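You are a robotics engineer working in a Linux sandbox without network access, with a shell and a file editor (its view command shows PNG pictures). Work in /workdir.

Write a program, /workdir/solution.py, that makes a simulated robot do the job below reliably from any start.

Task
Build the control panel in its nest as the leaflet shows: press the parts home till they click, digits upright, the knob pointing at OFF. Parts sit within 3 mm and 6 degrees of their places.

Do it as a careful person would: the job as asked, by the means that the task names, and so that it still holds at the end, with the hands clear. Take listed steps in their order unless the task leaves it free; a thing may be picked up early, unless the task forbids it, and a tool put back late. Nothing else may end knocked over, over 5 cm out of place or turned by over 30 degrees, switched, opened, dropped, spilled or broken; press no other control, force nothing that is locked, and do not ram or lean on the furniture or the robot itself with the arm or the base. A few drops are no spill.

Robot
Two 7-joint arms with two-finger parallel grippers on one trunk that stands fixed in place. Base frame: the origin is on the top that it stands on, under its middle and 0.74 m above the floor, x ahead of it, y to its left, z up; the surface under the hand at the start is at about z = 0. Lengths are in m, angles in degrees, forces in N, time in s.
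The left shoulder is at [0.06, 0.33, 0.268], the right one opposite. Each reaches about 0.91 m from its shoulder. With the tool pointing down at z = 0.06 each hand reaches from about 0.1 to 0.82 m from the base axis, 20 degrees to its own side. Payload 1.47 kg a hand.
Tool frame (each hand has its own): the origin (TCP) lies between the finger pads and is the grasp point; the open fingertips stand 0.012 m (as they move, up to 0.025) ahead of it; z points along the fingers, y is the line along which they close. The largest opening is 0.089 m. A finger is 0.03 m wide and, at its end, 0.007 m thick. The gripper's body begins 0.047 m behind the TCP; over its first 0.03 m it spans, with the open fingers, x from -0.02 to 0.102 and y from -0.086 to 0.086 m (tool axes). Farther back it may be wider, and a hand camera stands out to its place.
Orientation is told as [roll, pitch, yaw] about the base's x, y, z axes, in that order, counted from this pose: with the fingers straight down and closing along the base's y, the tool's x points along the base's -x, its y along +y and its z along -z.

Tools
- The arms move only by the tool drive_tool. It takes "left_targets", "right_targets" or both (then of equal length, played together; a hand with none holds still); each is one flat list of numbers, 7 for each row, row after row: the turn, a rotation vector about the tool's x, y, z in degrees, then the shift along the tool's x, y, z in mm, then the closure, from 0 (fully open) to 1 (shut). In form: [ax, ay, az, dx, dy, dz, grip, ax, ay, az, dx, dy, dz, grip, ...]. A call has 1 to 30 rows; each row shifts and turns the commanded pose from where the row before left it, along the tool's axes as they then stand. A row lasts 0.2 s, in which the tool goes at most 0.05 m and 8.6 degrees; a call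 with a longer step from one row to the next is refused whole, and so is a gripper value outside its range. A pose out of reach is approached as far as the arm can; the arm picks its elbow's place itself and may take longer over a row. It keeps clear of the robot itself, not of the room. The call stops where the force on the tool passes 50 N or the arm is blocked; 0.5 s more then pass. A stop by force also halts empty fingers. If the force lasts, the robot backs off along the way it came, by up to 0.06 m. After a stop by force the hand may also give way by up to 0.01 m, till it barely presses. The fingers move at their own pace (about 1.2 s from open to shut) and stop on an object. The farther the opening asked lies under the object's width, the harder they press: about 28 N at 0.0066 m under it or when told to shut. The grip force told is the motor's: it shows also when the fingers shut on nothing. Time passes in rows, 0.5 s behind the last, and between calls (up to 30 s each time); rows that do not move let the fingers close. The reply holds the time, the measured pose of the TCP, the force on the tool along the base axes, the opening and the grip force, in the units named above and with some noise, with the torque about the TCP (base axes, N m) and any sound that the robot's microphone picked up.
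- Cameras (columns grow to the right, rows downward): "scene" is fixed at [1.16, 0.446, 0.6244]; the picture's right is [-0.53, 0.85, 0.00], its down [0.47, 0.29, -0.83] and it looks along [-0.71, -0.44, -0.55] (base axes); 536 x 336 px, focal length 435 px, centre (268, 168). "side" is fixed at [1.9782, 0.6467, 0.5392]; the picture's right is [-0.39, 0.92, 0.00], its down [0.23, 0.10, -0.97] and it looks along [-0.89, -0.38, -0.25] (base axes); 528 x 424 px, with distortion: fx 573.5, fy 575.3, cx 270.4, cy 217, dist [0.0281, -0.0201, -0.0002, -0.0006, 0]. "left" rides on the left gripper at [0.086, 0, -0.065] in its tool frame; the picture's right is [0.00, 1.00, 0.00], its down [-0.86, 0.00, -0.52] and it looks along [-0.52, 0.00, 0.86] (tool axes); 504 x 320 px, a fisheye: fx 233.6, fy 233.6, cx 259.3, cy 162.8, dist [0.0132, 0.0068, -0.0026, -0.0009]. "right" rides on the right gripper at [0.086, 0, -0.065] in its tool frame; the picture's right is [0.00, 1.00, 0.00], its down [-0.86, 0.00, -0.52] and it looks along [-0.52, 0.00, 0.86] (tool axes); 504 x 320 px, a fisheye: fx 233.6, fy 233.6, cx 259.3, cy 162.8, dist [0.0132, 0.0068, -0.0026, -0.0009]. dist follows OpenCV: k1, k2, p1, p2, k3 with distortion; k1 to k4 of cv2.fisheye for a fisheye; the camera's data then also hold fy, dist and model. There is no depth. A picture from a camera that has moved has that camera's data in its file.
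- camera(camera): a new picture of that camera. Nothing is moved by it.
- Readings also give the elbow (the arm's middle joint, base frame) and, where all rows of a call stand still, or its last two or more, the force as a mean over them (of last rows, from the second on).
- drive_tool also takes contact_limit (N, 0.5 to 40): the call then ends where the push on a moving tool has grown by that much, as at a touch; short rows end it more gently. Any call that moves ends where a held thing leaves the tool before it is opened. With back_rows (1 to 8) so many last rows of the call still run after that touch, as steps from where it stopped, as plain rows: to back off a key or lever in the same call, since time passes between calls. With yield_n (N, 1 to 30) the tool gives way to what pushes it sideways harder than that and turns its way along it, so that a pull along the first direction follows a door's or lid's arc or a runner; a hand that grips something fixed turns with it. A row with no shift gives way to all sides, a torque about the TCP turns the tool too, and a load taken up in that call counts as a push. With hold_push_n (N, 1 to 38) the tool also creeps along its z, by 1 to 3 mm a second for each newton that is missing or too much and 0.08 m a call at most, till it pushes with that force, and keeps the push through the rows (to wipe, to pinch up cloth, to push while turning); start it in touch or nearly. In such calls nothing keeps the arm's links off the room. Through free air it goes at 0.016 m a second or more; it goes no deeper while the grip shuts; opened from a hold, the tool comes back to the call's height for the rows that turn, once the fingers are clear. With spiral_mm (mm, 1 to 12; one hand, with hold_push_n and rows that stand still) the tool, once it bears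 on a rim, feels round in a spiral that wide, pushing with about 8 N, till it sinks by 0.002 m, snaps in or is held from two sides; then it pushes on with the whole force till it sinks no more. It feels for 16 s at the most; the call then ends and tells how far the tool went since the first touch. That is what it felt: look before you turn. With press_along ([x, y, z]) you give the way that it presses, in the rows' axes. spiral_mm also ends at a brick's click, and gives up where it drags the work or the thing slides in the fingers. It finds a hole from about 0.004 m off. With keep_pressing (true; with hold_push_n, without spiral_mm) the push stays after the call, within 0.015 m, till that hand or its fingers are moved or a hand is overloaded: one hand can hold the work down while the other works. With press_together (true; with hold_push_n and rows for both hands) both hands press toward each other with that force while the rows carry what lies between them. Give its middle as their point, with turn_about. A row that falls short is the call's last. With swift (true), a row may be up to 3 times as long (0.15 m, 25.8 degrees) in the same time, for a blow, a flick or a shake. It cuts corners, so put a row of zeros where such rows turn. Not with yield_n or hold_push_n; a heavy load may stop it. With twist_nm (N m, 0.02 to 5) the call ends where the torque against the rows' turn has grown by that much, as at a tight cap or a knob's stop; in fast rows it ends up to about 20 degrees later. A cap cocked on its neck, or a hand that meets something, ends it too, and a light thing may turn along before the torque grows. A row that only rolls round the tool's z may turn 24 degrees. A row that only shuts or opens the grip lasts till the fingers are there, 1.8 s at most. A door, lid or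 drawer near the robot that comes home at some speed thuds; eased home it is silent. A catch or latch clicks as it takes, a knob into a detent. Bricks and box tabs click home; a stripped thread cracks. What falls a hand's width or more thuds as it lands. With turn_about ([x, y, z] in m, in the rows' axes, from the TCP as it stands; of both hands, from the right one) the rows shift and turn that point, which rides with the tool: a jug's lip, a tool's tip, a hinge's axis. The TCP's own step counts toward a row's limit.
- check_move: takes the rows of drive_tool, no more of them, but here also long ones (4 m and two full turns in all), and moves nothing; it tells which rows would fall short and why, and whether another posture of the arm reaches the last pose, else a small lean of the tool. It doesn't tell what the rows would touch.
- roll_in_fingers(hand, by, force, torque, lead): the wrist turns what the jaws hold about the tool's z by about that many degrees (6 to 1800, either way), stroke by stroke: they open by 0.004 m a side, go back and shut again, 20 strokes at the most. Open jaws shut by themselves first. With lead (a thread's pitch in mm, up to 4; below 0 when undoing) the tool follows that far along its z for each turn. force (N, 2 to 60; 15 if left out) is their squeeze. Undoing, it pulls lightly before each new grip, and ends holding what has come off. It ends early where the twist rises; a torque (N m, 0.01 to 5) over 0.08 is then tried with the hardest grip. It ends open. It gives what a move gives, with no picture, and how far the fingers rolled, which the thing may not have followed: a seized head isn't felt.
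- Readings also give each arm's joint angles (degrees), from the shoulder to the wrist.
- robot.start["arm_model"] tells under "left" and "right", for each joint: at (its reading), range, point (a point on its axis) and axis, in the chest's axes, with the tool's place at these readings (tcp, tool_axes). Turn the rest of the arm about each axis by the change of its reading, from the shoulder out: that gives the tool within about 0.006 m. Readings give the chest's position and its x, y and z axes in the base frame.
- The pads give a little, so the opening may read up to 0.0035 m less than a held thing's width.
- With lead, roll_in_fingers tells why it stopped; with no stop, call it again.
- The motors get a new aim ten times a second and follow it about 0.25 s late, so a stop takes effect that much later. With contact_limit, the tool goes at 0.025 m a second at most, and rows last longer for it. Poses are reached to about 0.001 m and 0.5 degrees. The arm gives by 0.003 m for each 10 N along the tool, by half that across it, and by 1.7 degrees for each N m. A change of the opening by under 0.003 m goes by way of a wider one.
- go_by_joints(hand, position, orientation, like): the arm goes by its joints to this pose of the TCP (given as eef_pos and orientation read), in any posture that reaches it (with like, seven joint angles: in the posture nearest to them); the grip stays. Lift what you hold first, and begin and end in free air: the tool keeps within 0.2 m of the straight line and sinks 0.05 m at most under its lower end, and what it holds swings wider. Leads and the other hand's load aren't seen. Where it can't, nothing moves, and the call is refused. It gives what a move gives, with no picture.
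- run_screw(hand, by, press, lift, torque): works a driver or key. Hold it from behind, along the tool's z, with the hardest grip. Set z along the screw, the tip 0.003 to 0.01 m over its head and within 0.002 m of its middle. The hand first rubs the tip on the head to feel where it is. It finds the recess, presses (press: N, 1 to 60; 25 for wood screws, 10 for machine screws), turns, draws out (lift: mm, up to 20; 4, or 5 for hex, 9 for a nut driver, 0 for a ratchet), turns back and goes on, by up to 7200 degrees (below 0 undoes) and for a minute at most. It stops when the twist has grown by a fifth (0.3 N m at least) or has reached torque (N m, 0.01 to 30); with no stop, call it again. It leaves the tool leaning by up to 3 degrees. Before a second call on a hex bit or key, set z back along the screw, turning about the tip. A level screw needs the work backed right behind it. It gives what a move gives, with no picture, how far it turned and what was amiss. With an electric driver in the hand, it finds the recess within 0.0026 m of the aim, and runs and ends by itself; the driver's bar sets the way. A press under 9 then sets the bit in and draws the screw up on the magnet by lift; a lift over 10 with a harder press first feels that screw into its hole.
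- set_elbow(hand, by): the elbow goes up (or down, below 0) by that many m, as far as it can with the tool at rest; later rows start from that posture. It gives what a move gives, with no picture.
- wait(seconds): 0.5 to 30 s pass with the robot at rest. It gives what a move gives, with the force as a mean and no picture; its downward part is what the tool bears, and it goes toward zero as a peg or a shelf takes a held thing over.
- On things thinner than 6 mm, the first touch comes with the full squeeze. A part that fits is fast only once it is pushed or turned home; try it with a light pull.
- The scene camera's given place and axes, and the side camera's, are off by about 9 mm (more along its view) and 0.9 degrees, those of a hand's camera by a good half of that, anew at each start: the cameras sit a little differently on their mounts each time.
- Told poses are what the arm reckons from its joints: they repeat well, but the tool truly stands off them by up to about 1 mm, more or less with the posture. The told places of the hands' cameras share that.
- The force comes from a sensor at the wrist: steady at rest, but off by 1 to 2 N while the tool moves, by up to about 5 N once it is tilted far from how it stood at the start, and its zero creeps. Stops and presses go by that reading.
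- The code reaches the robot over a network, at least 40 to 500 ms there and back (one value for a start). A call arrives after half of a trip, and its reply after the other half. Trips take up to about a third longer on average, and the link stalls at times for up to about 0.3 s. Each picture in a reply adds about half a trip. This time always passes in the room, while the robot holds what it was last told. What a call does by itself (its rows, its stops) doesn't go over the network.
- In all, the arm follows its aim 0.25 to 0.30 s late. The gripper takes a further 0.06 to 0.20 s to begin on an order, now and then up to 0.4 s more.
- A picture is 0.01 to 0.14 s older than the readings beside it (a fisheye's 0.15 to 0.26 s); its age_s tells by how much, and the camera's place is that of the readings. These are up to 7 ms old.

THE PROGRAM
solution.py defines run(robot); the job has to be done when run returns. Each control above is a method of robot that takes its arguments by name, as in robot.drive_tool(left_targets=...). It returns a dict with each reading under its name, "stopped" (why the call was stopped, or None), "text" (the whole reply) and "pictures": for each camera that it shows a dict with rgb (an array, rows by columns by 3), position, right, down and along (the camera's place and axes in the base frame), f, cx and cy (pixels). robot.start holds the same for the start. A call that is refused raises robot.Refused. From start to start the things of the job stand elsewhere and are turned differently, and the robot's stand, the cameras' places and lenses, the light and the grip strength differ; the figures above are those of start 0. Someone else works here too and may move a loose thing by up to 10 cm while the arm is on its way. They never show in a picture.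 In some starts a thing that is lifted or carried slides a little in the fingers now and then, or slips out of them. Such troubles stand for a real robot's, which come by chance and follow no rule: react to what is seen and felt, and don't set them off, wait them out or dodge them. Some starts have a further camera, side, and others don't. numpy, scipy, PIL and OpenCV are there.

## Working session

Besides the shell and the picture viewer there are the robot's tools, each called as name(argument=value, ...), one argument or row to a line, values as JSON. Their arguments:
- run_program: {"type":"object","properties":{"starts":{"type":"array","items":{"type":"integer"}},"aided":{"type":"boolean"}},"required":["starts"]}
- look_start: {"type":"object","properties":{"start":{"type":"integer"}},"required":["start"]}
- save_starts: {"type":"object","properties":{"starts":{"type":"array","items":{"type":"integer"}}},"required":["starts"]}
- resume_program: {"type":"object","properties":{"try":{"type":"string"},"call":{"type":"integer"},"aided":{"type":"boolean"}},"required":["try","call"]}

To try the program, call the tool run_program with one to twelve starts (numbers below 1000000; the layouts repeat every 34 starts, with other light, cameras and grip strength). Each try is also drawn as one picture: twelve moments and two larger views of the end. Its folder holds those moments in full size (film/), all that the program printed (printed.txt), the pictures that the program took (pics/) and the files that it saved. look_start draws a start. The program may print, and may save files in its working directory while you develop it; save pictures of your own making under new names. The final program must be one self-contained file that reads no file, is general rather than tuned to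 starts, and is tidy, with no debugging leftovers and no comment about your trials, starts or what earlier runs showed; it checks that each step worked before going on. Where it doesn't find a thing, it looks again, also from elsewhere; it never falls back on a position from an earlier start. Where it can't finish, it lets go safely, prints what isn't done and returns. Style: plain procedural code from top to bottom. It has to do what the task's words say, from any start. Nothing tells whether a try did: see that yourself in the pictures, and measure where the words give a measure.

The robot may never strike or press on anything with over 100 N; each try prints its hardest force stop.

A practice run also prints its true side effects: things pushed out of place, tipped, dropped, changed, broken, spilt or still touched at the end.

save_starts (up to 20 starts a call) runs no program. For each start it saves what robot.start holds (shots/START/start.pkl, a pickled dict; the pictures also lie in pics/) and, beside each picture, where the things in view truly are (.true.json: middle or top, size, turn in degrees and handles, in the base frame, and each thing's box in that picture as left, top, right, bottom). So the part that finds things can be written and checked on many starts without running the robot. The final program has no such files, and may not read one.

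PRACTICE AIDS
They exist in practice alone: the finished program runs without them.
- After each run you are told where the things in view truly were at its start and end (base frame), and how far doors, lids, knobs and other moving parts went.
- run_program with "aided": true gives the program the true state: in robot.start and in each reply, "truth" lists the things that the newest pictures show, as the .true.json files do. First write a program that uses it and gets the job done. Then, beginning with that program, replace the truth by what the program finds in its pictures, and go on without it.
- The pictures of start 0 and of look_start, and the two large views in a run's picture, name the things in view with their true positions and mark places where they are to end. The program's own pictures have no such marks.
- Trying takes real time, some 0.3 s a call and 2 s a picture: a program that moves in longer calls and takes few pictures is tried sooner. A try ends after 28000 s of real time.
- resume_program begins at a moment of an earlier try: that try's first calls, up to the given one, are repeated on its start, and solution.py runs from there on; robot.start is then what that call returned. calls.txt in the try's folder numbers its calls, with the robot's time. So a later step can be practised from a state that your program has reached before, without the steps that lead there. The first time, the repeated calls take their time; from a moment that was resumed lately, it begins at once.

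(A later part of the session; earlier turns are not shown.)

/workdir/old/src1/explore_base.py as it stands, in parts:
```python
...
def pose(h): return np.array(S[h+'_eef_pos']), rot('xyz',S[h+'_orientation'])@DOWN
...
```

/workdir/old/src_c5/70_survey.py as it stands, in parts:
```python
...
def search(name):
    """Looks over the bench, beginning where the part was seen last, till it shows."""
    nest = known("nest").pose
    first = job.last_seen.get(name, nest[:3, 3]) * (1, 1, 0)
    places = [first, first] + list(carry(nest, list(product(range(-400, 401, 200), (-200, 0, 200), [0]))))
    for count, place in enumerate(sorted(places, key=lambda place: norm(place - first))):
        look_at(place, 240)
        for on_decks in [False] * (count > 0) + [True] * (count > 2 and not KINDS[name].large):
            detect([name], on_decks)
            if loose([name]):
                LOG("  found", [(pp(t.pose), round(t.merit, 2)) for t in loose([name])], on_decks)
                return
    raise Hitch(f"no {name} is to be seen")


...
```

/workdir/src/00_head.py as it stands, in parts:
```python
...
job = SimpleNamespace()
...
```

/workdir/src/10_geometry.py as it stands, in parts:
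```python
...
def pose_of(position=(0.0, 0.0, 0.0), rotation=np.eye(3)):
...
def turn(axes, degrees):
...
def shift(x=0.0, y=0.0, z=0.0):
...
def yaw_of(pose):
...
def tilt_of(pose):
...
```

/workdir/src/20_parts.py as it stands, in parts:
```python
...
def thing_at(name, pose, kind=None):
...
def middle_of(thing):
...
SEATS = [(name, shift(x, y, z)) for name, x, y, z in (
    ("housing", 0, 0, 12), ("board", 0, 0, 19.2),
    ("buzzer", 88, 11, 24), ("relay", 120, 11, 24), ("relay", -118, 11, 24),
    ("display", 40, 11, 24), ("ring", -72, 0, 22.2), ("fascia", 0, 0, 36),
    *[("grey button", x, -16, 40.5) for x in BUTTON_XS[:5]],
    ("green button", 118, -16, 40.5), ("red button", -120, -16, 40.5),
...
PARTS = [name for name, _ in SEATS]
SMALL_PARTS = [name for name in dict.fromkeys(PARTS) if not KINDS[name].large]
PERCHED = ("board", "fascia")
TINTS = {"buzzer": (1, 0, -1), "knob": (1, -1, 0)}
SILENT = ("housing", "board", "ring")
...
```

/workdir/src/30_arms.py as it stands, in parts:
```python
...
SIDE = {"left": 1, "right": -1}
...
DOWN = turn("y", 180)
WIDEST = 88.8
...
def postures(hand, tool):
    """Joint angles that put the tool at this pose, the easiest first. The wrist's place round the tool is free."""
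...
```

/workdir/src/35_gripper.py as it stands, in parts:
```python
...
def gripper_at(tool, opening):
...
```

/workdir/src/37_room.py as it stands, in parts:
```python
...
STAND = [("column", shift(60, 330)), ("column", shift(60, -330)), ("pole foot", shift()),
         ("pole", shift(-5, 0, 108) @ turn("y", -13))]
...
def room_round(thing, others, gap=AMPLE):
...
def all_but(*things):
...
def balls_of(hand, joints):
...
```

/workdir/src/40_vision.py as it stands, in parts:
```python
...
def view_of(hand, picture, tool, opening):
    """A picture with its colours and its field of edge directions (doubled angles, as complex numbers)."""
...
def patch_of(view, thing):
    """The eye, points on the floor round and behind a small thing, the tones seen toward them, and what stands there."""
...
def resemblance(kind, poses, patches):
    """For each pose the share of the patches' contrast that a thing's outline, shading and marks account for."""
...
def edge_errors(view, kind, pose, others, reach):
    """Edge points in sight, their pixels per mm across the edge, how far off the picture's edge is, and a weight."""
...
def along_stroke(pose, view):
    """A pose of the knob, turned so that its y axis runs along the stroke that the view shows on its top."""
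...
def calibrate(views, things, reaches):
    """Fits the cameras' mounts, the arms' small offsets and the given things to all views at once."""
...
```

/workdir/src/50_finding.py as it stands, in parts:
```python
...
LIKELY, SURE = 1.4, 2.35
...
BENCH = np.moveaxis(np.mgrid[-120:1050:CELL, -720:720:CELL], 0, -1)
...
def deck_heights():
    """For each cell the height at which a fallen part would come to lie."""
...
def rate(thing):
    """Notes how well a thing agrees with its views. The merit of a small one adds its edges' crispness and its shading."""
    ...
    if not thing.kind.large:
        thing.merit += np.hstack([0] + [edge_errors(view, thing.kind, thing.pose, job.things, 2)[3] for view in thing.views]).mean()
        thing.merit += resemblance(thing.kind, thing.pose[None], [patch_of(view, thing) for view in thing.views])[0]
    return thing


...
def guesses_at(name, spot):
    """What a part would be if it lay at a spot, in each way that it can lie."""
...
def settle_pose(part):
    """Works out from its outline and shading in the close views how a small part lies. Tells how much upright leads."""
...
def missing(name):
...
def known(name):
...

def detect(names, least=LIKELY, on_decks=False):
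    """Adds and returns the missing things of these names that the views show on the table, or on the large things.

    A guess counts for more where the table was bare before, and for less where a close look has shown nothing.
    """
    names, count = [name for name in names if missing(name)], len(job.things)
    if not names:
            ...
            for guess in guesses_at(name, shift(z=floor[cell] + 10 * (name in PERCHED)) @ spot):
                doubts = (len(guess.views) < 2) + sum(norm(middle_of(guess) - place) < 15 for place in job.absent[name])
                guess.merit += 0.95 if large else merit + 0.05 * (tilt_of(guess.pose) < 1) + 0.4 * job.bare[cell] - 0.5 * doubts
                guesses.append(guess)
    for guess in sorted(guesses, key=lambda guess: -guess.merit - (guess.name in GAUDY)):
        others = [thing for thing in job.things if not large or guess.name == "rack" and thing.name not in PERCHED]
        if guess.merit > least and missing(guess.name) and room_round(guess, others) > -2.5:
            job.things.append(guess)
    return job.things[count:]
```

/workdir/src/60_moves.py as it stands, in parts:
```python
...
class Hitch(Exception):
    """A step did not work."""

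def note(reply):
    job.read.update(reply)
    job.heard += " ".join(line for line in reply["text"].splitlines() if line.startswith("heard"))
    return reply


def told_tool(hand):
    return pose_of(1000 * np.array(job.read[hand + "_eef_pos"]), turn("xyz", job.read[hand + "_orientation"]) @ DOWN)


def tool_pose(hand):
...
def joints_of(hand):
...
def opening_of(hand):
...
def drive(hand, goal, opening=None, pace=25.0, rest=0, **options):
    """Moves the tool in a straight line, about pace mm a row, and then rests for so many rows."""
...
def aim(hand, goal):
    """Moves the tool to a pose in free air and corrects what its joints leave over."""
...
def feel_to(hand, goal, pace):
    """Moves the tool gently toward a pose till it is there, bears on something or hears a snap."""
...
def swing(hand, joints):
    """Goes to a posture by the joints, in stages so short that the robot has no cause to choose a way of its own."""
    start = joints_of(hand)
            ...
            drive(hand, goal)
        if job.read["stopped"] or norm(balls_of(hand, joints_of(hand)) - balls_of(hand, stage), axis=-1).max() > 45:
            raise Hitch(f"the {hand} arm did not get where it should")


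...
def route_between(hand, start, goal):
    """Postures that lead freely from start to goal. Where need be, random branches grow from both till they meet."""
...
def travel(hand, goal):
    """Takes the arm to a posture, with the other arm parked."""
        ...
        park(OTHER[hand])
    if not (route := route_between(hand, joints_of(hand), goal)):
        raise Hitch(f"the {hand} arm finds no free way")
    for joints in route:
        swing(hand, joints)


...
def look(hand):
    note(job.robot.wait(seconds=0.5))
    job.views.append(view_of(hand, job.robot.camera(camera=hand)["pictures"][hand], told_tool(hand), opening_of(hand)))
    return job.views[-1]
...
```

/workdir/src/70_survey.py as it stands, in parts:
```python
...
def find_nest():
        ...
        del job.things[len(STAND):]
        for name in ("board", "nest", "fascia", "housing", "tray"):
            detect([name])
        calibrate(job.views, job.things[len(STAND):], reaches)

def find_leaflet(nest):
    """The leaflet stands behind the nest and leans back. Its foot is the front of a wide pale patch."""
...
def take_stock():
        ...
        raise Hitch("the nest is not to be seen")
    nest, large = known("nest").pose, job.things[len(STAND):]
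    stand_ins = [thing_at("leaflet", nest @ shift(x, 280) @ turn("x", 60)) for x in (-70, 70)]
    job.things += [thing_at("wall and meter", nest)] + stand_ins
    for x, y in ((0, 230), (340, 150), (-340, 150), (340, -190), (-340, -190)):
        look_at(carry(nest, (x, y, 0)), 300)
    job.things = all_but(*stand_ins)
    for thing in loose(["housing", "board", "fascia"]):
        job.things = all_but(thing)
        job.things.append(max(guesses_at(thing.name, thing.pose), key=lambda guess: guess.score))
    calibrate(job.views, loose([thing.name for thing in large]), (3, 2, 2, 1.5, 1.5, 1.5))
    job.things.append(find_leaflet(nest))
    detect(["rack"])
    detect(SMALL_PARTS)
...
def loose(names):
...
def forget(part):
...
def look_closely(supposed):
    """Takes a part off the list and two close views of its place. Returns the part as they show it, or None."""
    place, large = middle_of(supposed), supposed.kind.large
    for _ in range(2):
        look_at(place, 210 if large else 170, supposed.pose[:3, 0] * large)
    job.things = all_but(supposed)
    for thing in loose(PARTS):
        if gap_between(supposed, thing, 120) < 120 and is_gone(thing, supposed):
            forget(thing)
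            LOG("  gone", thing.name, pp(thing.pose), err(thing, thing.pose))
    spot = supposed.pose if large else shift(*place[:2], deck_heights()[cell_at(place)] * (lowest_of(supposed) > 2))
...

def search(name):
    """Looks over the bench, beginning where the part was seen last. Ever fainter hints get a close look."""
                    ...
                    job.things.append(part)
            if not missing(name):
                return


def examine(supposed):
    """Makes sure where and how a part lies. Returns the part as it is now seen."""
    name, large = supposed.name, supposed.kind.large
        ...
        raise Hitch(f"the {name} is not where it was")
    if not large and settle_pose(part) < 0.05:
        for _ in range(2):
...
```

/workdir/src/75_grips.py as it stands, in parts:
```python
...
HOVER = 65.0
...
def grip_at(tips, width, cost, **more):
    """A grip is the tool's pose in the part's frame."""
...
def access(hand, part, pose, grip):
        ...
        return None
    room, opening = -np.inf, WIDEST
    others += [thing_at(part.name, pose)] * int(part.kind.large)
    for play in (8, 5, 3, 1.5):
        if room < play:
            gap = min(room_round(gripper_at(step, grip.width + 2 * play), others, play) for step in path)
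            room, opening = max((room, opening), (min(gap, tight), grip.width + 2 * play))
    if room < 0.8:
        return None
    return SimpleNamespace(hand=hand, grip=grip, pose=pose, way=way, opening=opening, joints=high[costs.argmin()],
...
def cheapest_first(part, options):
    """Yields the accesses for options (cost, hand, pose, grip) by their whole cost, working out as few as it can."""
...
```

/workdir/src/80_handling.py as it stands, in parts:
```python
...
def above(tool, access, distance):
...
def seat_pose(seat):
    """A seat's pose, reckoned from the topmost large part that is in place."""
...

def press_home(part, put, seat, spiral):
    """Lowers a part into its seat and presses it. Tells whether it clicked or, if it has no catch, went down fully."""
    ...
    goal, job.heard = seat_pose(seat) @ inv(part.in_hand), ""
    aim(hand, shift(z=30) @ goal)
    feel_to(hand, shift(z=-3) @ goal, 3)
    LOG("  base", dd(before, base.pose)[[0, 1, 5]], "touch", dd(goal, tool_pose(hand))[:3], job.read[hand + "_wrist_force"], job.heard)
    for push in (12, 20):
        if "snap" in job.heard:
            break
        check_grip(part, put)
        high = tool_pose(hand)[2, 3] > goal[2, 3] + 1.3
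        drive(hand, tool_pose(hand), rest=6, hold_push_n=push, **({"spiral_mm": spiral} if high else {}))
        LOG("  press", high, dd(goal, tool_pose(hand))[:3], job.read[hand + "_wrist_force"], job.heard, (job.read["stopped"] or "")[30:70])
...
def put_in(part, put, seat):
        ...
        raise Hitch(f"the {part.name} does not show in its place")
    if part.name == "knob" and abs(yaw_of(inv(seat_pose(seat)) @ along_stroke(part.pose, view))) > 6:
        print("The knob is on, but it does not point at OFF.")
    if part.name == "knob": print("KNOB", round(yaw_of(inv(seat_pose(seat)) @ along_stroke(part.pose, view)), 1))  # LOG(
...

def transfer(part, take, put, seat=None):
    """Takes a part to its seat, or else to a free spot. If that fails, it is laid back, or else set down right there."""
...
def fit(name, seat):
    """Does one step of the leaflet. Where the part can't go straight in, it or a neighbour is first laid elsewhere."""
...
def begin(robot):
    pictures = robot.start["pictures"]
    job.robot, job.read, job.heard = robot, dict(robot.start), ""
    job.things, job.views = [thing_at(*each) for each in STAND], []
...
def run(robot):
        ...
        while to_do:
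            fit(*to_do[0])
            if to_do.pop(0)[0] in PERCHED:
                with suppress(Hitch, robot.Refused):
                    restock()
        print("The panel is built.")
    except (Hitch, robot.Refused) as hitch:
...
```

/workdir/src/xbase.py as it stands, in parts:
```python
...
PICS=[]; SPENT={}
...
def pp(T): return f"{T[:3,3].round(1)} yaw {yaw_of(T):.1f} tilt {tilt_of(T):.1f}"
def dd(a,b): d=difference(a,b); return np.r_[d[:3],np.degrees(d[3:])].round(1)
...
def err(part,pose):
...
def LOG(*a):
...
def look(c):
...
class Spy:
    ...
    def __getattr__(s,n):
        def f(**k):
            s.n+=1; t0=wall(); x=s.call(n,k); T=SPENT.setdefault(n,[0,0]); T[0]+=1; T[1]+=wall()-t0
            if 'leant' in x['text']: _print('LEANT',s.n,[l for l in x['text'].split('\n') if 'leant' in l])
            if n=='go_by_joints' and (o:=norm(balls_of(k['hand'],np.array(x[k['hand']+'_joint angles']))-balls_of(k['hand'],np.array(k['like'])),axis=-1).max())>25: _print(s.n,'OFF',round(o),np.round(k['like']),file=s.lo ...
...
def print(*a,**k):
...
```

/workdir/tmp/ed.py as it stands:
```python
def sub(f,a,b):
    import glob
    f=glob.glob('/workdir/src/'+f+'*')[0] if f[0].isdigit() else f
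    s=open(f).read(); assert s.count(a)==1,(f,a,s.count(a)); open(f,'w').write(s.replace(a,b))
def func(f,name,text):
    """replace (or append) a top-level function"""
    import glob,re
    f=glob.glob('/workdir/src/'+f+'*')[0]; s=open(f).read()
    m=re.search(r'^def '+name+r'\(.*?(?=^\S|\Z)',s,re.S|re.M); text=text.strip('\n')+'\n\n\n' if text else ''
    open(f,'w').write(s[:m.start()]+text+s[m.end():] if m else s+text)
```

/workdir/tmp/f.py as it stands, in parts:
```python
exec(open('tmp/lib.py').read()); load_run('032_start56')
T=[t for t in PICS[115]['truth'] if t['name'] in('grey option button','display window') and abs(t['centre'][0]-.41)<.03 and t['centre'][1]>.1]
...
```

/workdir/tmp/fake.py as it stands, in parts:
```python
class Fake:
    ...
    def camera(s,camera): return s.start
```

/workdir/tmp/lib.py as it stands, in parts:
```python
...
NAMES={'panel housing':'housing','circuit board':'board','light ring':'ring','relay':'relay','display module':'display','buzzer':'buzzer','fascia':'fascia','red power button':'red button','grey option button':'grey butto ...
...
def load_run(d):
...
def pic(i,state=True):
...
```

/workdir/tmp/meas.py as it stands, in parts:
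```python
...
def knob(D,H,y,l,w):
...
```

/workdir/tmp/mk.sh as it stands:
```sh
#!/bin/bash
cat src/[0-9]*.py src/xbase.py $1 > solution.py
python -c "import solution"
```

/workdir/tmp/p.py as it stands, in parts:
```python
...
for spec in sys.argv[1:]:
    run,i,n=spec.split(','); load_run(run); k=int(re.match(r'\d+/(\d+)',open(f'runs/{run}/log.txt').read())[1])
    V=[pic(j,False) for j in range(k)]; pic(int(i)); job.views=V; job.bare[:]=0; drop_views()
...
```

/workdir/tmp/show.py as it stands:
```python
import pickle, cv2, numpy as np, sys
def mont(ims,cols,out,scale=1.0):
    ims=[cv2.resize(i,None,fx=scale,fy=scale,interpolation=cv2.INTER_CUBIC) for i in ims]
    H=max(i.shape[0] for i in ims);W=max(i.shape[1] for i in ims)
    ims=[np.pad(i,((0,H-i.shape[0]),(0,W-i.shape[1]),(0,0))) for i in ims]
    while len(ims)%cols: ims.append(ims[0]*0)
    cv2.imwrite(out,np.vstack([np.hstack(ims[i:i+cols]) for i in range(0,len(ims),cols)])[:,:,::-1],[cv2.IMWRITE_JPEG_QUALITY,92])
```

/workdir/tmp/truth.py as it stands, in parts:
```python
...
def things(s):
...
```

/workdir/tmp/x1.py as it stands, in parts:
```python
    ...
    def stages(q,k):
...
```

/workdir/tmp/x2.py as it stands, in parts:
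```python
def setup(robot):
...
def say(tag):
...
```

```bash
cd /workdir; rm -rf old/src_c8; cp -r src old/src_c8; cat > tmp/e.py <<'E'
from ed import *
func('60','note','''
def note(reply):
    """Keeps a reply's readings and sounds, and counts the catches that hold."""
    heard = " ".join(line for line in reply["text"].splitlines() if line.startswith("heard"))
    job.read.update(reply)
    job.heard += heard
    job.catches += heard.count("snap") - heard.count("pop")
    return reply
''')
sub('60','''    job.views.append(view_of(hand, job.robot.camera(camera=hand)["pictures"][hand], told_tool(hand), opening_of(hand)))''',
'''    picture = note(job.robot.camera(camera=hand))["pictures"][hand]
    job.views.append(view_of(hand, picture, told_tool(hand), opening_of(hand)))''')
sub('60','''    """Goes to a posture by the joints, in stages so short that the robot has no cause to choose a way of its own."""''',
'''    """Goes to a posture by the joints, in short stages. Tells whether the arm has kept to that way."""''')
sub('60','''        if job.read["stopped"] or norm(balls_of(hand, joints_of(hand)) - balls_of(hand, stage), axis=-1).max() > 45:
            raise Hitch(f"the {hand} arm did not get where it should")
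''','''        if job.read["stopped"]:
            raise Hitch(f"the {hand} arm was stopped or lost its load")
        if norm(balls_of(hand, joints_of(hand)) - balls_of(hand, stage), axis=-1).max() > 45:
            return False
    return True
''')
sub('60','''    if not (route := route_between(hand, joints_of(hand), goal)):
        raise Hitch(f"the {hand} arm finds no free way")
    for joints in route:
        swing(hand, joints)
''','''    for _ in range(2):
        if not (route := route_between(hand, joints_of(hand), goal)):
            break
        if all(swing(hand, joints) for joints in route):
            return
    raise Hitch(f"the {hand} arm finds no free way")
''')
sub('75','''    room, opening = -np.inf, WIDEST
''','''    room, opening = 0.6, None
''')
sub('75','''            gap = min(room_round(gripper_at(step, grip.width + 2 * play), others, play) for step in path)
            room, opening = max((room, opening), (min(gap, tight), grip.width + 2 * play))
    if room < 0.8:
''','''            gap = min(room_round(gripper_at(step, grip.width + 2 * play), others, min(play, tight)) for step in path)
            if gap > room * 4 / 3:
                room, opening = gap, grip.width + 2 * play
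    if not opening:
''')
sub('70','''    if not large and settle_pose(part) < 0.05:''','''    if not large and (settle_pose(part) < 0.05 or part.merit < LIKELY):''')
sub('80','''job.robot, job.read, job.heard = robot, dict(robot.start), ""''','''job.robot, job.read, job.heard, job.catches = robot, dict(robot.start), "", 0''')
sub('80','''def press_home(''','''def knob_error(pose, view, seat):
    return abs(yaw_of(inv(seat_pose(seat)) @ along_stroke(pose, view)))


def press_home(''')
sub('80','''    aim(hand, shift(z=30) @ goal)
    feel_to(hand, shift(z=-3) @ goal, 3)
''','''    aim(hand, shift(z=30) @ goal)
    if part.name == "knob":
        # It may turn in the fingers on its way, and can't be turned once it has clicked.
        feel_to(hand, shift(z=3) @ goal, 3)
        if "snap" not in job.heard and knob_error(tool_pose(hand) @ part.in_hand, look(hand), seat) > 3.5:
            LOG("  knob turned")
            return False
    feel_to(hand, shift(z=-3) @ goal, 3)
''')
sub('80','''abs(yaw_of(inv(seat_pose(seat)) @ along_stroke(part.pose, view))) > 6:''','''knob_error(part.pose, view, seat) > 6:''')
sub('80','''def transfer(''','''def press_on(part):
    """Presses on a part that is in its seat with the shut fingers, if they can get at it."""
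    top = part.kind.middle[2] + part.kind.size[2] / 2
    options = [(abs(y), hand, part.pose, grip_at(shift(0, y, top) @ turn("z", yaw) @ DOWN, 2, 0))
               for hand, y, yaw in product(SIDE, (0, -4, 12), range(0, 360, 90))]
    if push := next(cheapest_first(part, options), None):
        hand, goal, job.heard = push.hand, part.pose @ push.grip.tool, ""
        travel(hand, push.joints)
        drive(hand, tool_pose(hand), push.grip.width, rest=2)
        aim(hand, above(goal, push, 20))
        feel_to(hand, above(goal, push, -3), 3)
        drive(hand, tool_pose(hand), rest=6, hold_push_n=12)
        LOG("  pressed on", part.name, dd(goal, tool_pose(hand))[:3], job.read[hand + "_wrist_force"], job.heard, job.catches)
        drive(hand, above(goal, push, HOVER), pace=12)


def make_fast(seat):
    """While a catch has popped open, presses on the parts that are in, the nearest to a seat first."""
    parts = [thing for thing in job.things if thing.seated and thing.name not in SILENT]
    for part in 2 * sorted(parts, key=lambda part: norm(part.pose[:3, 3] - seat_pose(seat)[:3, 3])):
        if job.catches < len(parts):
            with suppress(Hitch, job.robot.Refused):
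                press_on(part)
    if job.catches < len(parts):
        print("Not done: a catch has popped open and won't click again.")
    job.catches = len(parts)


def transfer(''')
sub('80','''print("The knob is on, but it does not point at OFF.")''','''print("Not done: the knob is on, but it does not point at OFF.")''')
sub('80','''            fit(*to_do[0])
            if to_do.pop(0)[0] in PERCHED:
''','''            fit(*to_do[0])
            name, seat = to_do.pop(0)
            make_fast(seat)
            if name in PERCHED:
''')
sub('80','The panel is built.','All parts are in.')
sub('70','''    job.things = all_but(*stand_ins)
    for thing in loose(["housing", "board", "fascia"]):
        job.things = all_but(thing)
        job.things.append(max(guesses_at(thing.name, thing.pose), key=lambda guess: guess.score))
    calibrate(job.views, loose([thing.name for thing in large]), (3, 2, 2, 1.5, 1.5, 1.5))
    job.things.append(find_leaflet(nest))
''','''    job.things = all_but(*stand_ins, *loose(PARTS))
    job.things.append(find_leaflet(nest))
    for name in LARGE_THINGS:
        detect([name])
    calibrate(job.views, loose(LARGE_THINGS), (3, 2, 2, 1.5, 1.5, 1.5))
''')
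sub('70','''    nest, large = known("nest").pose, job.things[len(STAND):]
    stand_ins''','''    nest = known("nest").pose
    stand_ins''')
sub('70','''        for name in ("board", "nest", "fascia", "housing", "tray"):
            detect([name])
        calibrate(job.views, job.things[len(STAND):], reaches)''','''        for name in LARGE_THINGS:
            detect([name])
        calibrate(job.views, loose(LARGE_THINGS), reaches)''')
sub('20','''PERCHED = ''','''LARGE_THINGS = ("board", "nest", "fascia", "housing", "tray")
PERCHED = ''')
sub('50','''                guess.merit += 0.95 if large else merit + 0.05 * (tilt_of(guess.pose) < 1) + 0.4 * job.bare[cell] - 0.5 * doubts
''','''                prior = 0.05 * (tilt_of(guess.pose) < 1) + 0.4 * job.bare[cell] - 0.5 * doubts
                guess.merit += 0.7 + merit / 2 if large else merit + prior
''')
sub('50','''        others = [thing for thing in job.things if not large or guess.name == "rack" and thing.name not in PERCHED]
''','''        others = [thing for thing in job.things
                  if not large or thing.name == "leaflet" or guess.name == "rack" and thing.name not in PERCHED]
''')
E
PYTHONPATH=tmp python tmp/e.py; cat tmp/x2h.py > tmp/x2.py; cat >> tmp/x2.py <<'E'
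def run(robot):
    setup(robot); low=tool_pose(h); job.catches=14
    drive(h,tool_pose(h),51,rest=2); drive(h,shift(z=40)@low); drive(h,tool_pose(h),26,rest=2); r=job.robot.camera(camera=h); print([k for k in r],r['text'][:100])
    at=pose_of(seat_pose(shift(-120,-16,40.5+10+25))[:3,3],low)
    for push in (0,1):
        travel(h,postures(h,shift(z=65)@at)[0]); drive(h,tool_pose(h),26,rest=2); aim(h,shift(z=20)@at); feel_to(h,shift(1.5)@at,4); drive(h,tool_pose(h),6,rest=3)
        for k in range(10):
            if job.catches<14-push: break
            drive(h,shift(0,1.5)@tool_pose(h),rest=2)
        drive(h,tool_pose(h),26,rest=2); drive(h,shift(z=65)@at); say(f'popped {job.catches}')
        make_fast(SEATS[-3][1])
    print(open('log.txt').read())
E
tmp/mk.sh tmp/x2.py
```

```text
(no output)
```

resume_program(
  try="032_start54",
  call=917,
  aided=true,
)

```text
start 54: the program crashed; ended at 1651 s after 22 calls; force stops 0; side effects: none; picture: runs/038_start54/film.png
truly, at the start (base frame, m): panel housing middle [0.464, 0.064, 0.015], turned 178.0 degrees; circuit board middle [0.64, -0.252, 0.028], turned -147.0 degrees; light ring middle [0.733, 0.121, 0.013], turned 125.0 degrees; relay middle [0.586, 0.187, 0.009], turned 83.0 degrees; relay middle [0.832, 0.093, 0.009], turned -25.0 degrees; display module middle [0.519, 0.147, 0.01], turned 82.0 degrees; buzzer middle [0.884, -0.121, 0.009], turned -130.0 degrees; fascia middle [0.312, -0.2, 0.016], turned -11.0 degrees; red power button middle [0.356, 0.202, 0.009], turned 59.0 degrees; grey option button middle [0.485, 0.207, 0.009], turned 146.0 degrees; grey option button middle [0.105, 0.084, 0.009], turned -32.0 degrees; grey option button middle [0.393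, 0.197, 0.009], turned 97.0 degrees; grey option button middle [0.426, 0.174, 0.009], turned -170.0 degrees; grey option button middle [0.259, -0.06, 0.009], turned 152.0 degrees; green start button middle [0.269, 0.205, 0.009], turned -166.0 degrees; display window middle [0.141, 0.212, 0.006], turned -3.0 degrees
truly, at the end (base frame, m): panel housing middle [0.47, -0.05, 0.027], turned 0.0 degrees; circuit board middle [0.47, -0.05, 0.04], turned -180.0 degrees; light ring middle [0.542, -0.05, 0.035], turned -119.0 degrees; display module middle [0.43, -0.061, 0.034], turned 180.0 degrees; fascia middle [0.47, -0.05, 0.042], turned 180.0 degrees; red power button middle [0.59, -0.033, 0.049], turned 142.0 degrees; grey option button middle [0.416, -0.034, 0.049], turned 10.0 degrees; grey option button middle [0.468, -0.034, 0.049], turned -169.0 degrees; grey option button middle [0.39, -0.034, 0.049], turned 143.0 degrees; grey option button middle [0.442, -0.034, 0.049], turned 82.0 degrees; grey option button middle [0.494, -0.034, 0.049], turned 38.0 degrees; green start button middle [0.352, -0.034, 0.049], turned 135.0 degrees; display window middle [0.43, -0.061, 0.05], turned 0.0 degrees; program knob middle [0.542, -0.05, 0.058], turned 180.0 degrees; board rest middle [0.641, -0.179, 0.006], turned 174.0 degrees; fascia rest middle [0.304, -0.17, 0.008], turned 180.0 degrees
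['stopped', 'text', 'taken', 'truth', 'pictures'] taken
popped 14 [588.7 -33.7 140.8] 26.9 [-0.9, 0.2, 0.3] heard: popheard: snap 
popped 13 [590.1 -33.5 140.6] 25.9 [-0.9, 0.1, 0.3] heard: popheard: snap 
Traceback (most recent call last):
  File "solution.py", line 1666, in run
    print(open('log.txt').read())
          ~~~~^^^^^^^^^^^
FileNotFoundError: [Errno 2] No such file or directory: 'log.txt'
```

```bash
cd /workdir; cat > tmp/e.py <<'E'
from ed import *
sub('60','''    picture = note(job.robot.camera(camera=hand))["pictures"][hand]
''','''    picture = job.robot.camera(camera=hand)["pictures"][hand]
''')
E
PYTHONPATH=tmp python tmp/e.py; cat tmp/x2h.py > tmp/x2.py; cat >> tmp/x2.py <<'E'
def run(robot):
    setup(robot); low=tool_pose(h); job.catches=14; knob.seated=True; knob.pose=seat; LOG('go')
    drive(h,tool_pose(h),51,rest=2); drive(h,shift(z=40)@low); drive(h,tool_pose(h),26,rest=2)
    at=pose_of(seat_pose(shift(-120,-16,40.5+10+25))[:3,3],low)
    for push in (0,1):
        travel(h,postures(h,shift(z=65)@at)[0]); drive(h,tool_pose(h),26,rest=2); aim(h,shift(z=20)@at); feel_to(h,at,4); drive(h,tool_pose(h),6,rest=3)
        drive(h,shift(z=3)@tool_pose(h),rest=2)
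        for k in range(10):
            if job.catches<14-push: break
            drive(h,shift(0,1.5)@tool_pose(h),rest=2)
        drive(h,tool_pose(h),26,rest=2); drive(h,shift(z=65)@at); say(f'popped {job.catches}')
        make_fast(SEATS[-3][1])
    print(open('log.txt').read())
E
tmp/mk.sh tmp/x2.py
```

```text
(no output)
```

resume_program(
  try="032_start54",
  call=917,
  aided=true,
)

```text
start 54: the program ran to its end; ended at 1691 s after 42 calls; force stops 0; side effects: none; picture: runs/039_start54/film.png
truly, at the start (base frame, m): panel housing middle [0.464, 0.064, 0.015], turned 178.0 degrees; circuit board middle [0.64, -0.252, 0.028], turned -147.0 degrees; light ring middle [0.733, 0.121, 0.013], turned 125.0 degrees; relay middle [0.586, 0.187, 0.009], turned 83.0 degrees; relay middle [0.832, 0.093, 0.009], turned -25.0 degrees; display module middle [0.519, 0.147, 0.01], turned 82.0 degrees; buzzer middle [0.884, -0.121, 0.009], turned -130.0 degrees; fascia middle [0.312, -0.2, 0.016], turned -11.0 degrees; red power button middle [0.356, 0.202, 0.009], turned 59.0 degrees; grey option button middle [0.485, 0.207, 0.009], turned 146.0 degrees; grey option button middle [0.105, 0.084, 0.009], turned -32.0 degrees; grey option button middle [0.393, 0.197, 0.009], turned 97.0 degrees; grey option button middle [0.426, 0.174, 0.009], turned -170.0 degrees; grey option button middle [0.259, -0.06, 0.009], turned 152.0 degrees; green start button middle [0.269, 0.205, 0.009], turned -166.0 degrees; display window middle [0.141, 0.212, 0.006], turned -3.0 degrees
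truly, at the end (base frame, m): panel housing middle [0.47, -0.05, 0.027], turned 0.0 degrees; circuit board middle [0.47, -0.05, 0.04], turned -180.0 degrees; light ring middle [0.542, -0.05, 0.035], turned -118.0 degrees; display module middle [0.43, -0.061, 0.034], turned 180.0 degrees; fascia middle [0.47, -0.05, 0.042], turned -180.0 degrees; red power button middle [0.59, -0.033, 0.049], turned 144.0 degrees; grey option button middle [0.416, -0.034, 0.049], turned 10.0 degrees; grey option button middle [0.468, -0.034, 0.049], turned -169.0 degrees; grey option button middle [0.39, -0.034, 0.049], turned 143.0 degrees; grey option button middle [0.442, -0.034, 0.049], turned 82.0 degrees; grey option button middle [0.494, -0.034, 0.049], turned 38.0 degrees; green start button middle [0.352, -0.034, 0.049], turned 135.0 degrees; display window middle [0.43, -0.061, 0.05], turned 0.0 degrees; program knob middle [0.542, -0.05, 0.058], turned 180.0 degrees; board rest middle [0.641, -0.179, 0.006], turned 174.0 degrees; fascia rest middle [0.304, -0.17, 0.008], turned 180.0 degrees
popped 13 [590.1 -33.4 141.5] 26.9 [-0.8, 0.3, 0.4] heard: pop 
popped 12 [588.9 -28.7 142.2] 25.9 [-1.0, -0.1, 0.6] heard: snapheard: popheard: pop 
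1/0 go
20/0  pressed on red button [0.2 0.7 -0.8] [-5.2, -2.2, 12.8] heard: snap 14
41/0  pressed on red button [0.7 0.2 -0.9] [-4.6, -2.2, 11.4] heard: snapheard: snap 14
```

```bash
cd /workdir; cat > tmp/t7.py <<'E'
exec(open('tmp/lib.py').read()); import re
runs=sorted(sum((glob.glob('runs/'+a) for a in sys.argv[2:]),[]))[int(sys.argv[1])::2]
for d in runs:
    load_run(d); k=int(re.match(r'\d+/(\d+)',open(d+'/log.txt').read())[1]); V=[pic(j,False) for j in range(k)]
    job.things=[thing_at(*e) for e in STAND]; job.bare[:]=0
    def look_round(): job.views=V[:12]
    def look_at(*a): job.views=V
    t0=time.time(); take_stock(); T=[t for p in PICS[:k] for t in p['truth']]; o=''; bad=''
    for t in job.things[4:]:
        m=middle_of(t); c=[u for u in T if NAMES.get(u['name'])==t.name or t.name=='rack' and 'rest' in u['name']]
        if t.name in('leaflet','wall and meter'): continue
        e=min((norm(1000*np.array(u['centre'][:2])-m[:2]) for u in c),default=-1)
        if t.kind.large: o+=f" {t.name[:3]} {e:.0f}/{t.merit:.2f}"
        elif e>5: bad+=f" {t.name} {e:.0f}/{t.merit:.2f}"
    print(d[5:].replace('_start',':'),o,'|',bad,[n for n in set(PARTS) if missing(n)] or '',flush=True)
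E
(timeout 570 python tmp/t7.py 0 '026*' '029*' '032*' > tmp/o0.txt 2>&1 &) ; timeout 570 python tmp/t7.py 1 '026*' '029*' '032*' > tmp/o1.txt 2>&1; sleep 2; cat tmp/o0.txt tmp/o1.txt
```

```text
026:21  nes -1/1.87 tra -1/1.99 boa 1/1.83 fas 1/2.03 hou 1/1.73 rac -1/1.77 rac -1/1.68 |  
026:33  nes -1/1.87 tra -1/1.99 boa 0/1.86 fas 1/2.01 hou 0/1.74 rac -1/1.82 |  
026:38  nes -1/1.88 tra -1/2.01 boa 0/1.79 fas 1/1.97 hou 1/1.69 rac -1/1.85 |  
026:42  nes -1/1.87 tra -1/1.99 boa 6/1.68 fas 1/1.97 hou 1/1.68 rac 341/1.74 rac 4/1.43 |  
026:50  nes -1/1.95 tra -1/1.94 boa 1/1.81 fas 0/2.04 hou 1/1.72 rac -1/1.67 rac -1/1.50 |  
026:26  nes -1/1.89 tra -1/1.98 boa 0/1.85 fas 0/2.01 hou 5/1.66 rac -1/1.71 rac -1/1.70 |  display 113/1.58 
026:37  nes -1/1.90 tra -1/1.99 boa 0/1.84 fas 1/2.02 hou 1/1.74 rac -1/1.72 rac -1/1.50 |  
026:40  nes -1/1.90 tra -1/2.01 boa 0/1.81 fas 1/2.04 hou 0/1.72 rac -1/1.76 rac -1/1.71 |  
026:48  nes -1/1.93 tra -1/1.97 boa 1/1.84 fas 1/2.04 hou 1/1.75 |  
029:41  nes -1/1.90 tra -1/2.00 boa 1/1.84 fas 1/2.03 hou 1/1.71 rac -1/1.48 |  
```

```bash
cd /workdir; (timeout 570 python tmp/t7.py 0 '032*' > tmp/o0.txt 2>&1 &) ; timeout 570 python tmp/t7.py 1 '032*' > tmp/o1.txt 2>&1; sleep 2; cat tmp/o0.txt tmp/o1.txt; cat tmp/dk.py
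```

```text
032:52  nes -1/1.92 tra -1/1.95 boa 1/1.86 fas 1/2.04 hou 1/1.70 rac -1/1.84 rac -1/1.69 |  
032:56  nes -1/1.92 tra -1/2.00 boa 1/1.82 fas 1/2.05 hou 0/1.74 rac -1/1.84 |  grey button 5/1.41 
032:58  nes -1/1.87 tra -1/2.00 boa 0/1.73 fas 1/2.03 hou 1/1.74 rac -1/1.79 rac -1/1.79 |  
032:61  nes -1/1.91 tra -1/2.00 boa 1/1.84 fas 0/2.03 hou 1/1.69 |  
032:54  nes -1/1.93 tra -1/1.98 boa 1/1.85 fas 0/2.03 hou 1/1.70 rac -1/1.69 rac -1/1.63 |  
032:57  nes -1/1.78 tra -1/1.95 boa 2/1.71 fas 2/1.90 hou 1/1.74 rac -1/1.79 rac -1/1.68 |  
032:59  nes -1/1.85 tra -1/2.00 boa 1/1.80 fas 0/2.04 hou 1/1.70 rac -1/1.81 rac -1/1.68 |  
032:70  nes -1/1.77 tra -1/1.98 boa 0/1.77 fas 0/2.04 hou 1/1.74 rac -1/1.84 rac -1/1.74 |  
exec(open('tmp/lib.py').read())
load_run('029_start44')
def one(idx):
    job.views=[pic(i) for i in idx]; pic(92); F=deck_heights(); free=F>0
    for t in job.things:
        if t.name not in DECKS: free&=~cells_under(t)
    free&=norm(BENCH-(480,-30),axis=-1)<130
    true=min(truethings(PICS[idx[0]]['truth']),key=lambda t:norm(middle_of(t)-(523,-10,19))); out=[]; t0=time.time()
    for c in np.argwhere(free[::4,::4])*4:
        c=tuple(c); g=max(guesses_at('grey button',shift(*BENCH[c],F[c])),key=lambda g:g.merit)
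        r=resemblance(g.kind,g.pose[None],[patch_of(v,g) for v in g.views])[0]
        out.append((g.merit,g.score,g.merit-g.score-r,r,norm(middle_of(g)-middle_of(true)),room_round(g,job.things),*middle_of(g)))
    out=np.array(out); out=out[out[:,5]>-2.5]
    return f"{idx} {middle_of(true)} {len(out)} {time.time()-t0:.0f}s\n{out[np.argsort(-out[:,0])[:6]]}\ntrue\n{out[out[:,4]<6]}"
from multiprocessing import Pool
print(*Pool(2).map(one,[range(91,99),range(189,197)]),sep='\n')
```

```bash
cd /workdir; cat > tmp/e.py <<'E'
from ed import *
sub('50','''        thing.merit += np.hstack([0] + [edge_errors(view, thing.kind, thing.pose, job.things, 2)[3] for view in thing.views]).mean()
        thing.merit += resemblance(thing.kind, thing.pose[None], [patch_of(view, thing) for view in thing.views])[0]
''','''        crispness = np.hstack([0] + [edge_errors(view, thing.kind, thing.pose, job.things, 2)[3] for view in thing.views])
        thing.shading = resemblance(thing.kind, thing.pose[None], [patch_of(view, thing) for view in thing.views])[0]
        thing.merit += crispness.mean() + thing.shading
''')
sub('70','''def search(name):''','''def comb_decks(name):
    """A part that has fallen on a thing of its own colour shows only by its shape. Tries every place for that."""
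    floor = deck_heights()
    places = np.dstack([BENCH, floor])[::4, ::4][floor[::4, ::4] > 0]
    hints = [guess for place in places for guess in guesses_at(name, shift(*place)) if room_round(guess, job.things) > -2.5]
    fresh = (hint for hint in sorted(hints, key=lambda hint: -hint.merit - 2 * hint.shading) if not doubts_about(hint))
    for hint in islice(fresh, 4):
        LOG("  comb", pp(hint.pose), round(hint.merit, 2), round(hint.shading, 2), err(hint, hint.pose))
        if part := look_closely(hint):
            if part.shading > 0.25:
                job.things.append(part)
                return
            forget(hint)


def search(name):''')
sub('70','''            if not missing(name):
                return

''','''            if not missing(name):
                return
    if not large and not loose([name]):
        comb_decks(name)

''')
sub('50','''def detect(names''','''def doubts_about(guess):
    """It speaks against a guess if only one view shows it, and each time that the part was not found there."""
    return (len(guess.views) < 2) + sum(norm(middle_of(guess) - place) < 15 for place in job.absent[guess.name])


def detect(names''')
sub('50','''                doubts = (len(guess.views) < 2) + sum(norm(middle_of(guess) - place) < 15 for place in job.absent[name])
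''','')
sub('50','0.5 * doubts\n','0.5 * doubts_about(guess)\n')
sub('50','''    A guess counts for more where the table was bare before, and for less where a close look has shown nothing.
''','''    A guess counts for more where the table was bare before.
''')
E
PYTHONPATH=tmp python tmp/e.py; grep -n -A14 "slipped" runs/029_start44/log.txt | cut -c1-170 | tail -32; grep -n -B3 -A3 "hint 19" runs/029_start44/log.txt | cut -c1-170
```

```text
116-912/188  base [0.1 -1. 0. ] touch [0.7 0. 0.7] [-0.2, -0.2, 1.5] 
117-913/188  press False [1. 0.3 -0.5] [-2.6, 4.4, 12.2] heard: snap 
118-917/189  seated [0.9 -0.5 0. ] [0.53] heard: snap | true [-1.1 1.2 -0.6] tilt 0/0
119:993/209  hint 19 [519.2 -1.4 12. ] yaw 138.2 tilt 0.0 1.64 True | true [3.8 -8.6 -2. ] tilt 90/0
120-1012/215 GREY BUTTON [531.1 -12.4 19. ] yaw -95.5 tilt 90.0 0.28 1.2 2378 | true [0.9 1.5 -0. ] tilt 90/90
121-1012/215 MOVE grey button left [523.1 -1.6 40. ] yaw 84.5 tilt 180.0 -> [446. 128.7 28. ] yaw 60.0 tilt 180.0
122-1016/216  hover [0.2 1.1 -0. 0. 0. -0.1] [0.25] | true [0.6 0.4 -0. ] tilt 90/90
```

```bash
cd /workdir; cat > tmp/f.py <<'E'
exec(open('tmp/lib.py').read()); load_run('029_start44')
V=[pic(j,False) for j in range(189,209)]; C=[pic(j,False) for j in (209,210)]; pic(208); job.views=V
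def err(*a): return ''
_lc=look_closely
def look_at(*a,**k): pass
def look_closely(h):
    job.views=V+C; p=_lc(h); print('   ->',p and (middle_of(p),tilt_of(p.pose),p.merit,p.shading)); forget(h); return None
t0=time.time(); comb_decks('grey button'); print(time.time()-t0)
E
python tmp/f.py
```

```text
  comb [522.  -17.4  19. ] yaw 171.3 tilt 90.0 1.24 0.47 
   -> (array([522.93,  -8.47,  19.  ]), np.float64(90.00000047507675), np.float64(1.2502404517715349), np.float64(0.36216407375822834))
  comb [118.7  33.4  12.6] yaw 177.7 tilt 0.0 0.9 0.55 
  merit 0.82 [119.3  34.9  12.6] yaw 3.2 tilt 0.0 
   -> None
  comb [149.3  27.4  19.6] yaw 112.2 tilt 90.0 0.8 0.5 
  merit 0.77 [160.   33.4  12.6] yaw -76.3 tilt 0.0 
   -> None
  comb [239.3  32.9  12.6] yaw 15.7 tilt 0.0 0.83 0.48 
  merit 0.76 [238.   33.5  12.6] yaw -32.8 tilt 0.0 
   -> None
284.981760263443
```

```bash
cd /workdir; sed -i "s/            if 'leant' in x/            if 'pop' in x['text']: _print('POP',s.n)\n            if 'leant' in x/" src/xbase.py; sed -i 's/MAXH=12/MAXH=16/' src/xbase.py; tmp/mk.sh
```

```text
(no output)
```

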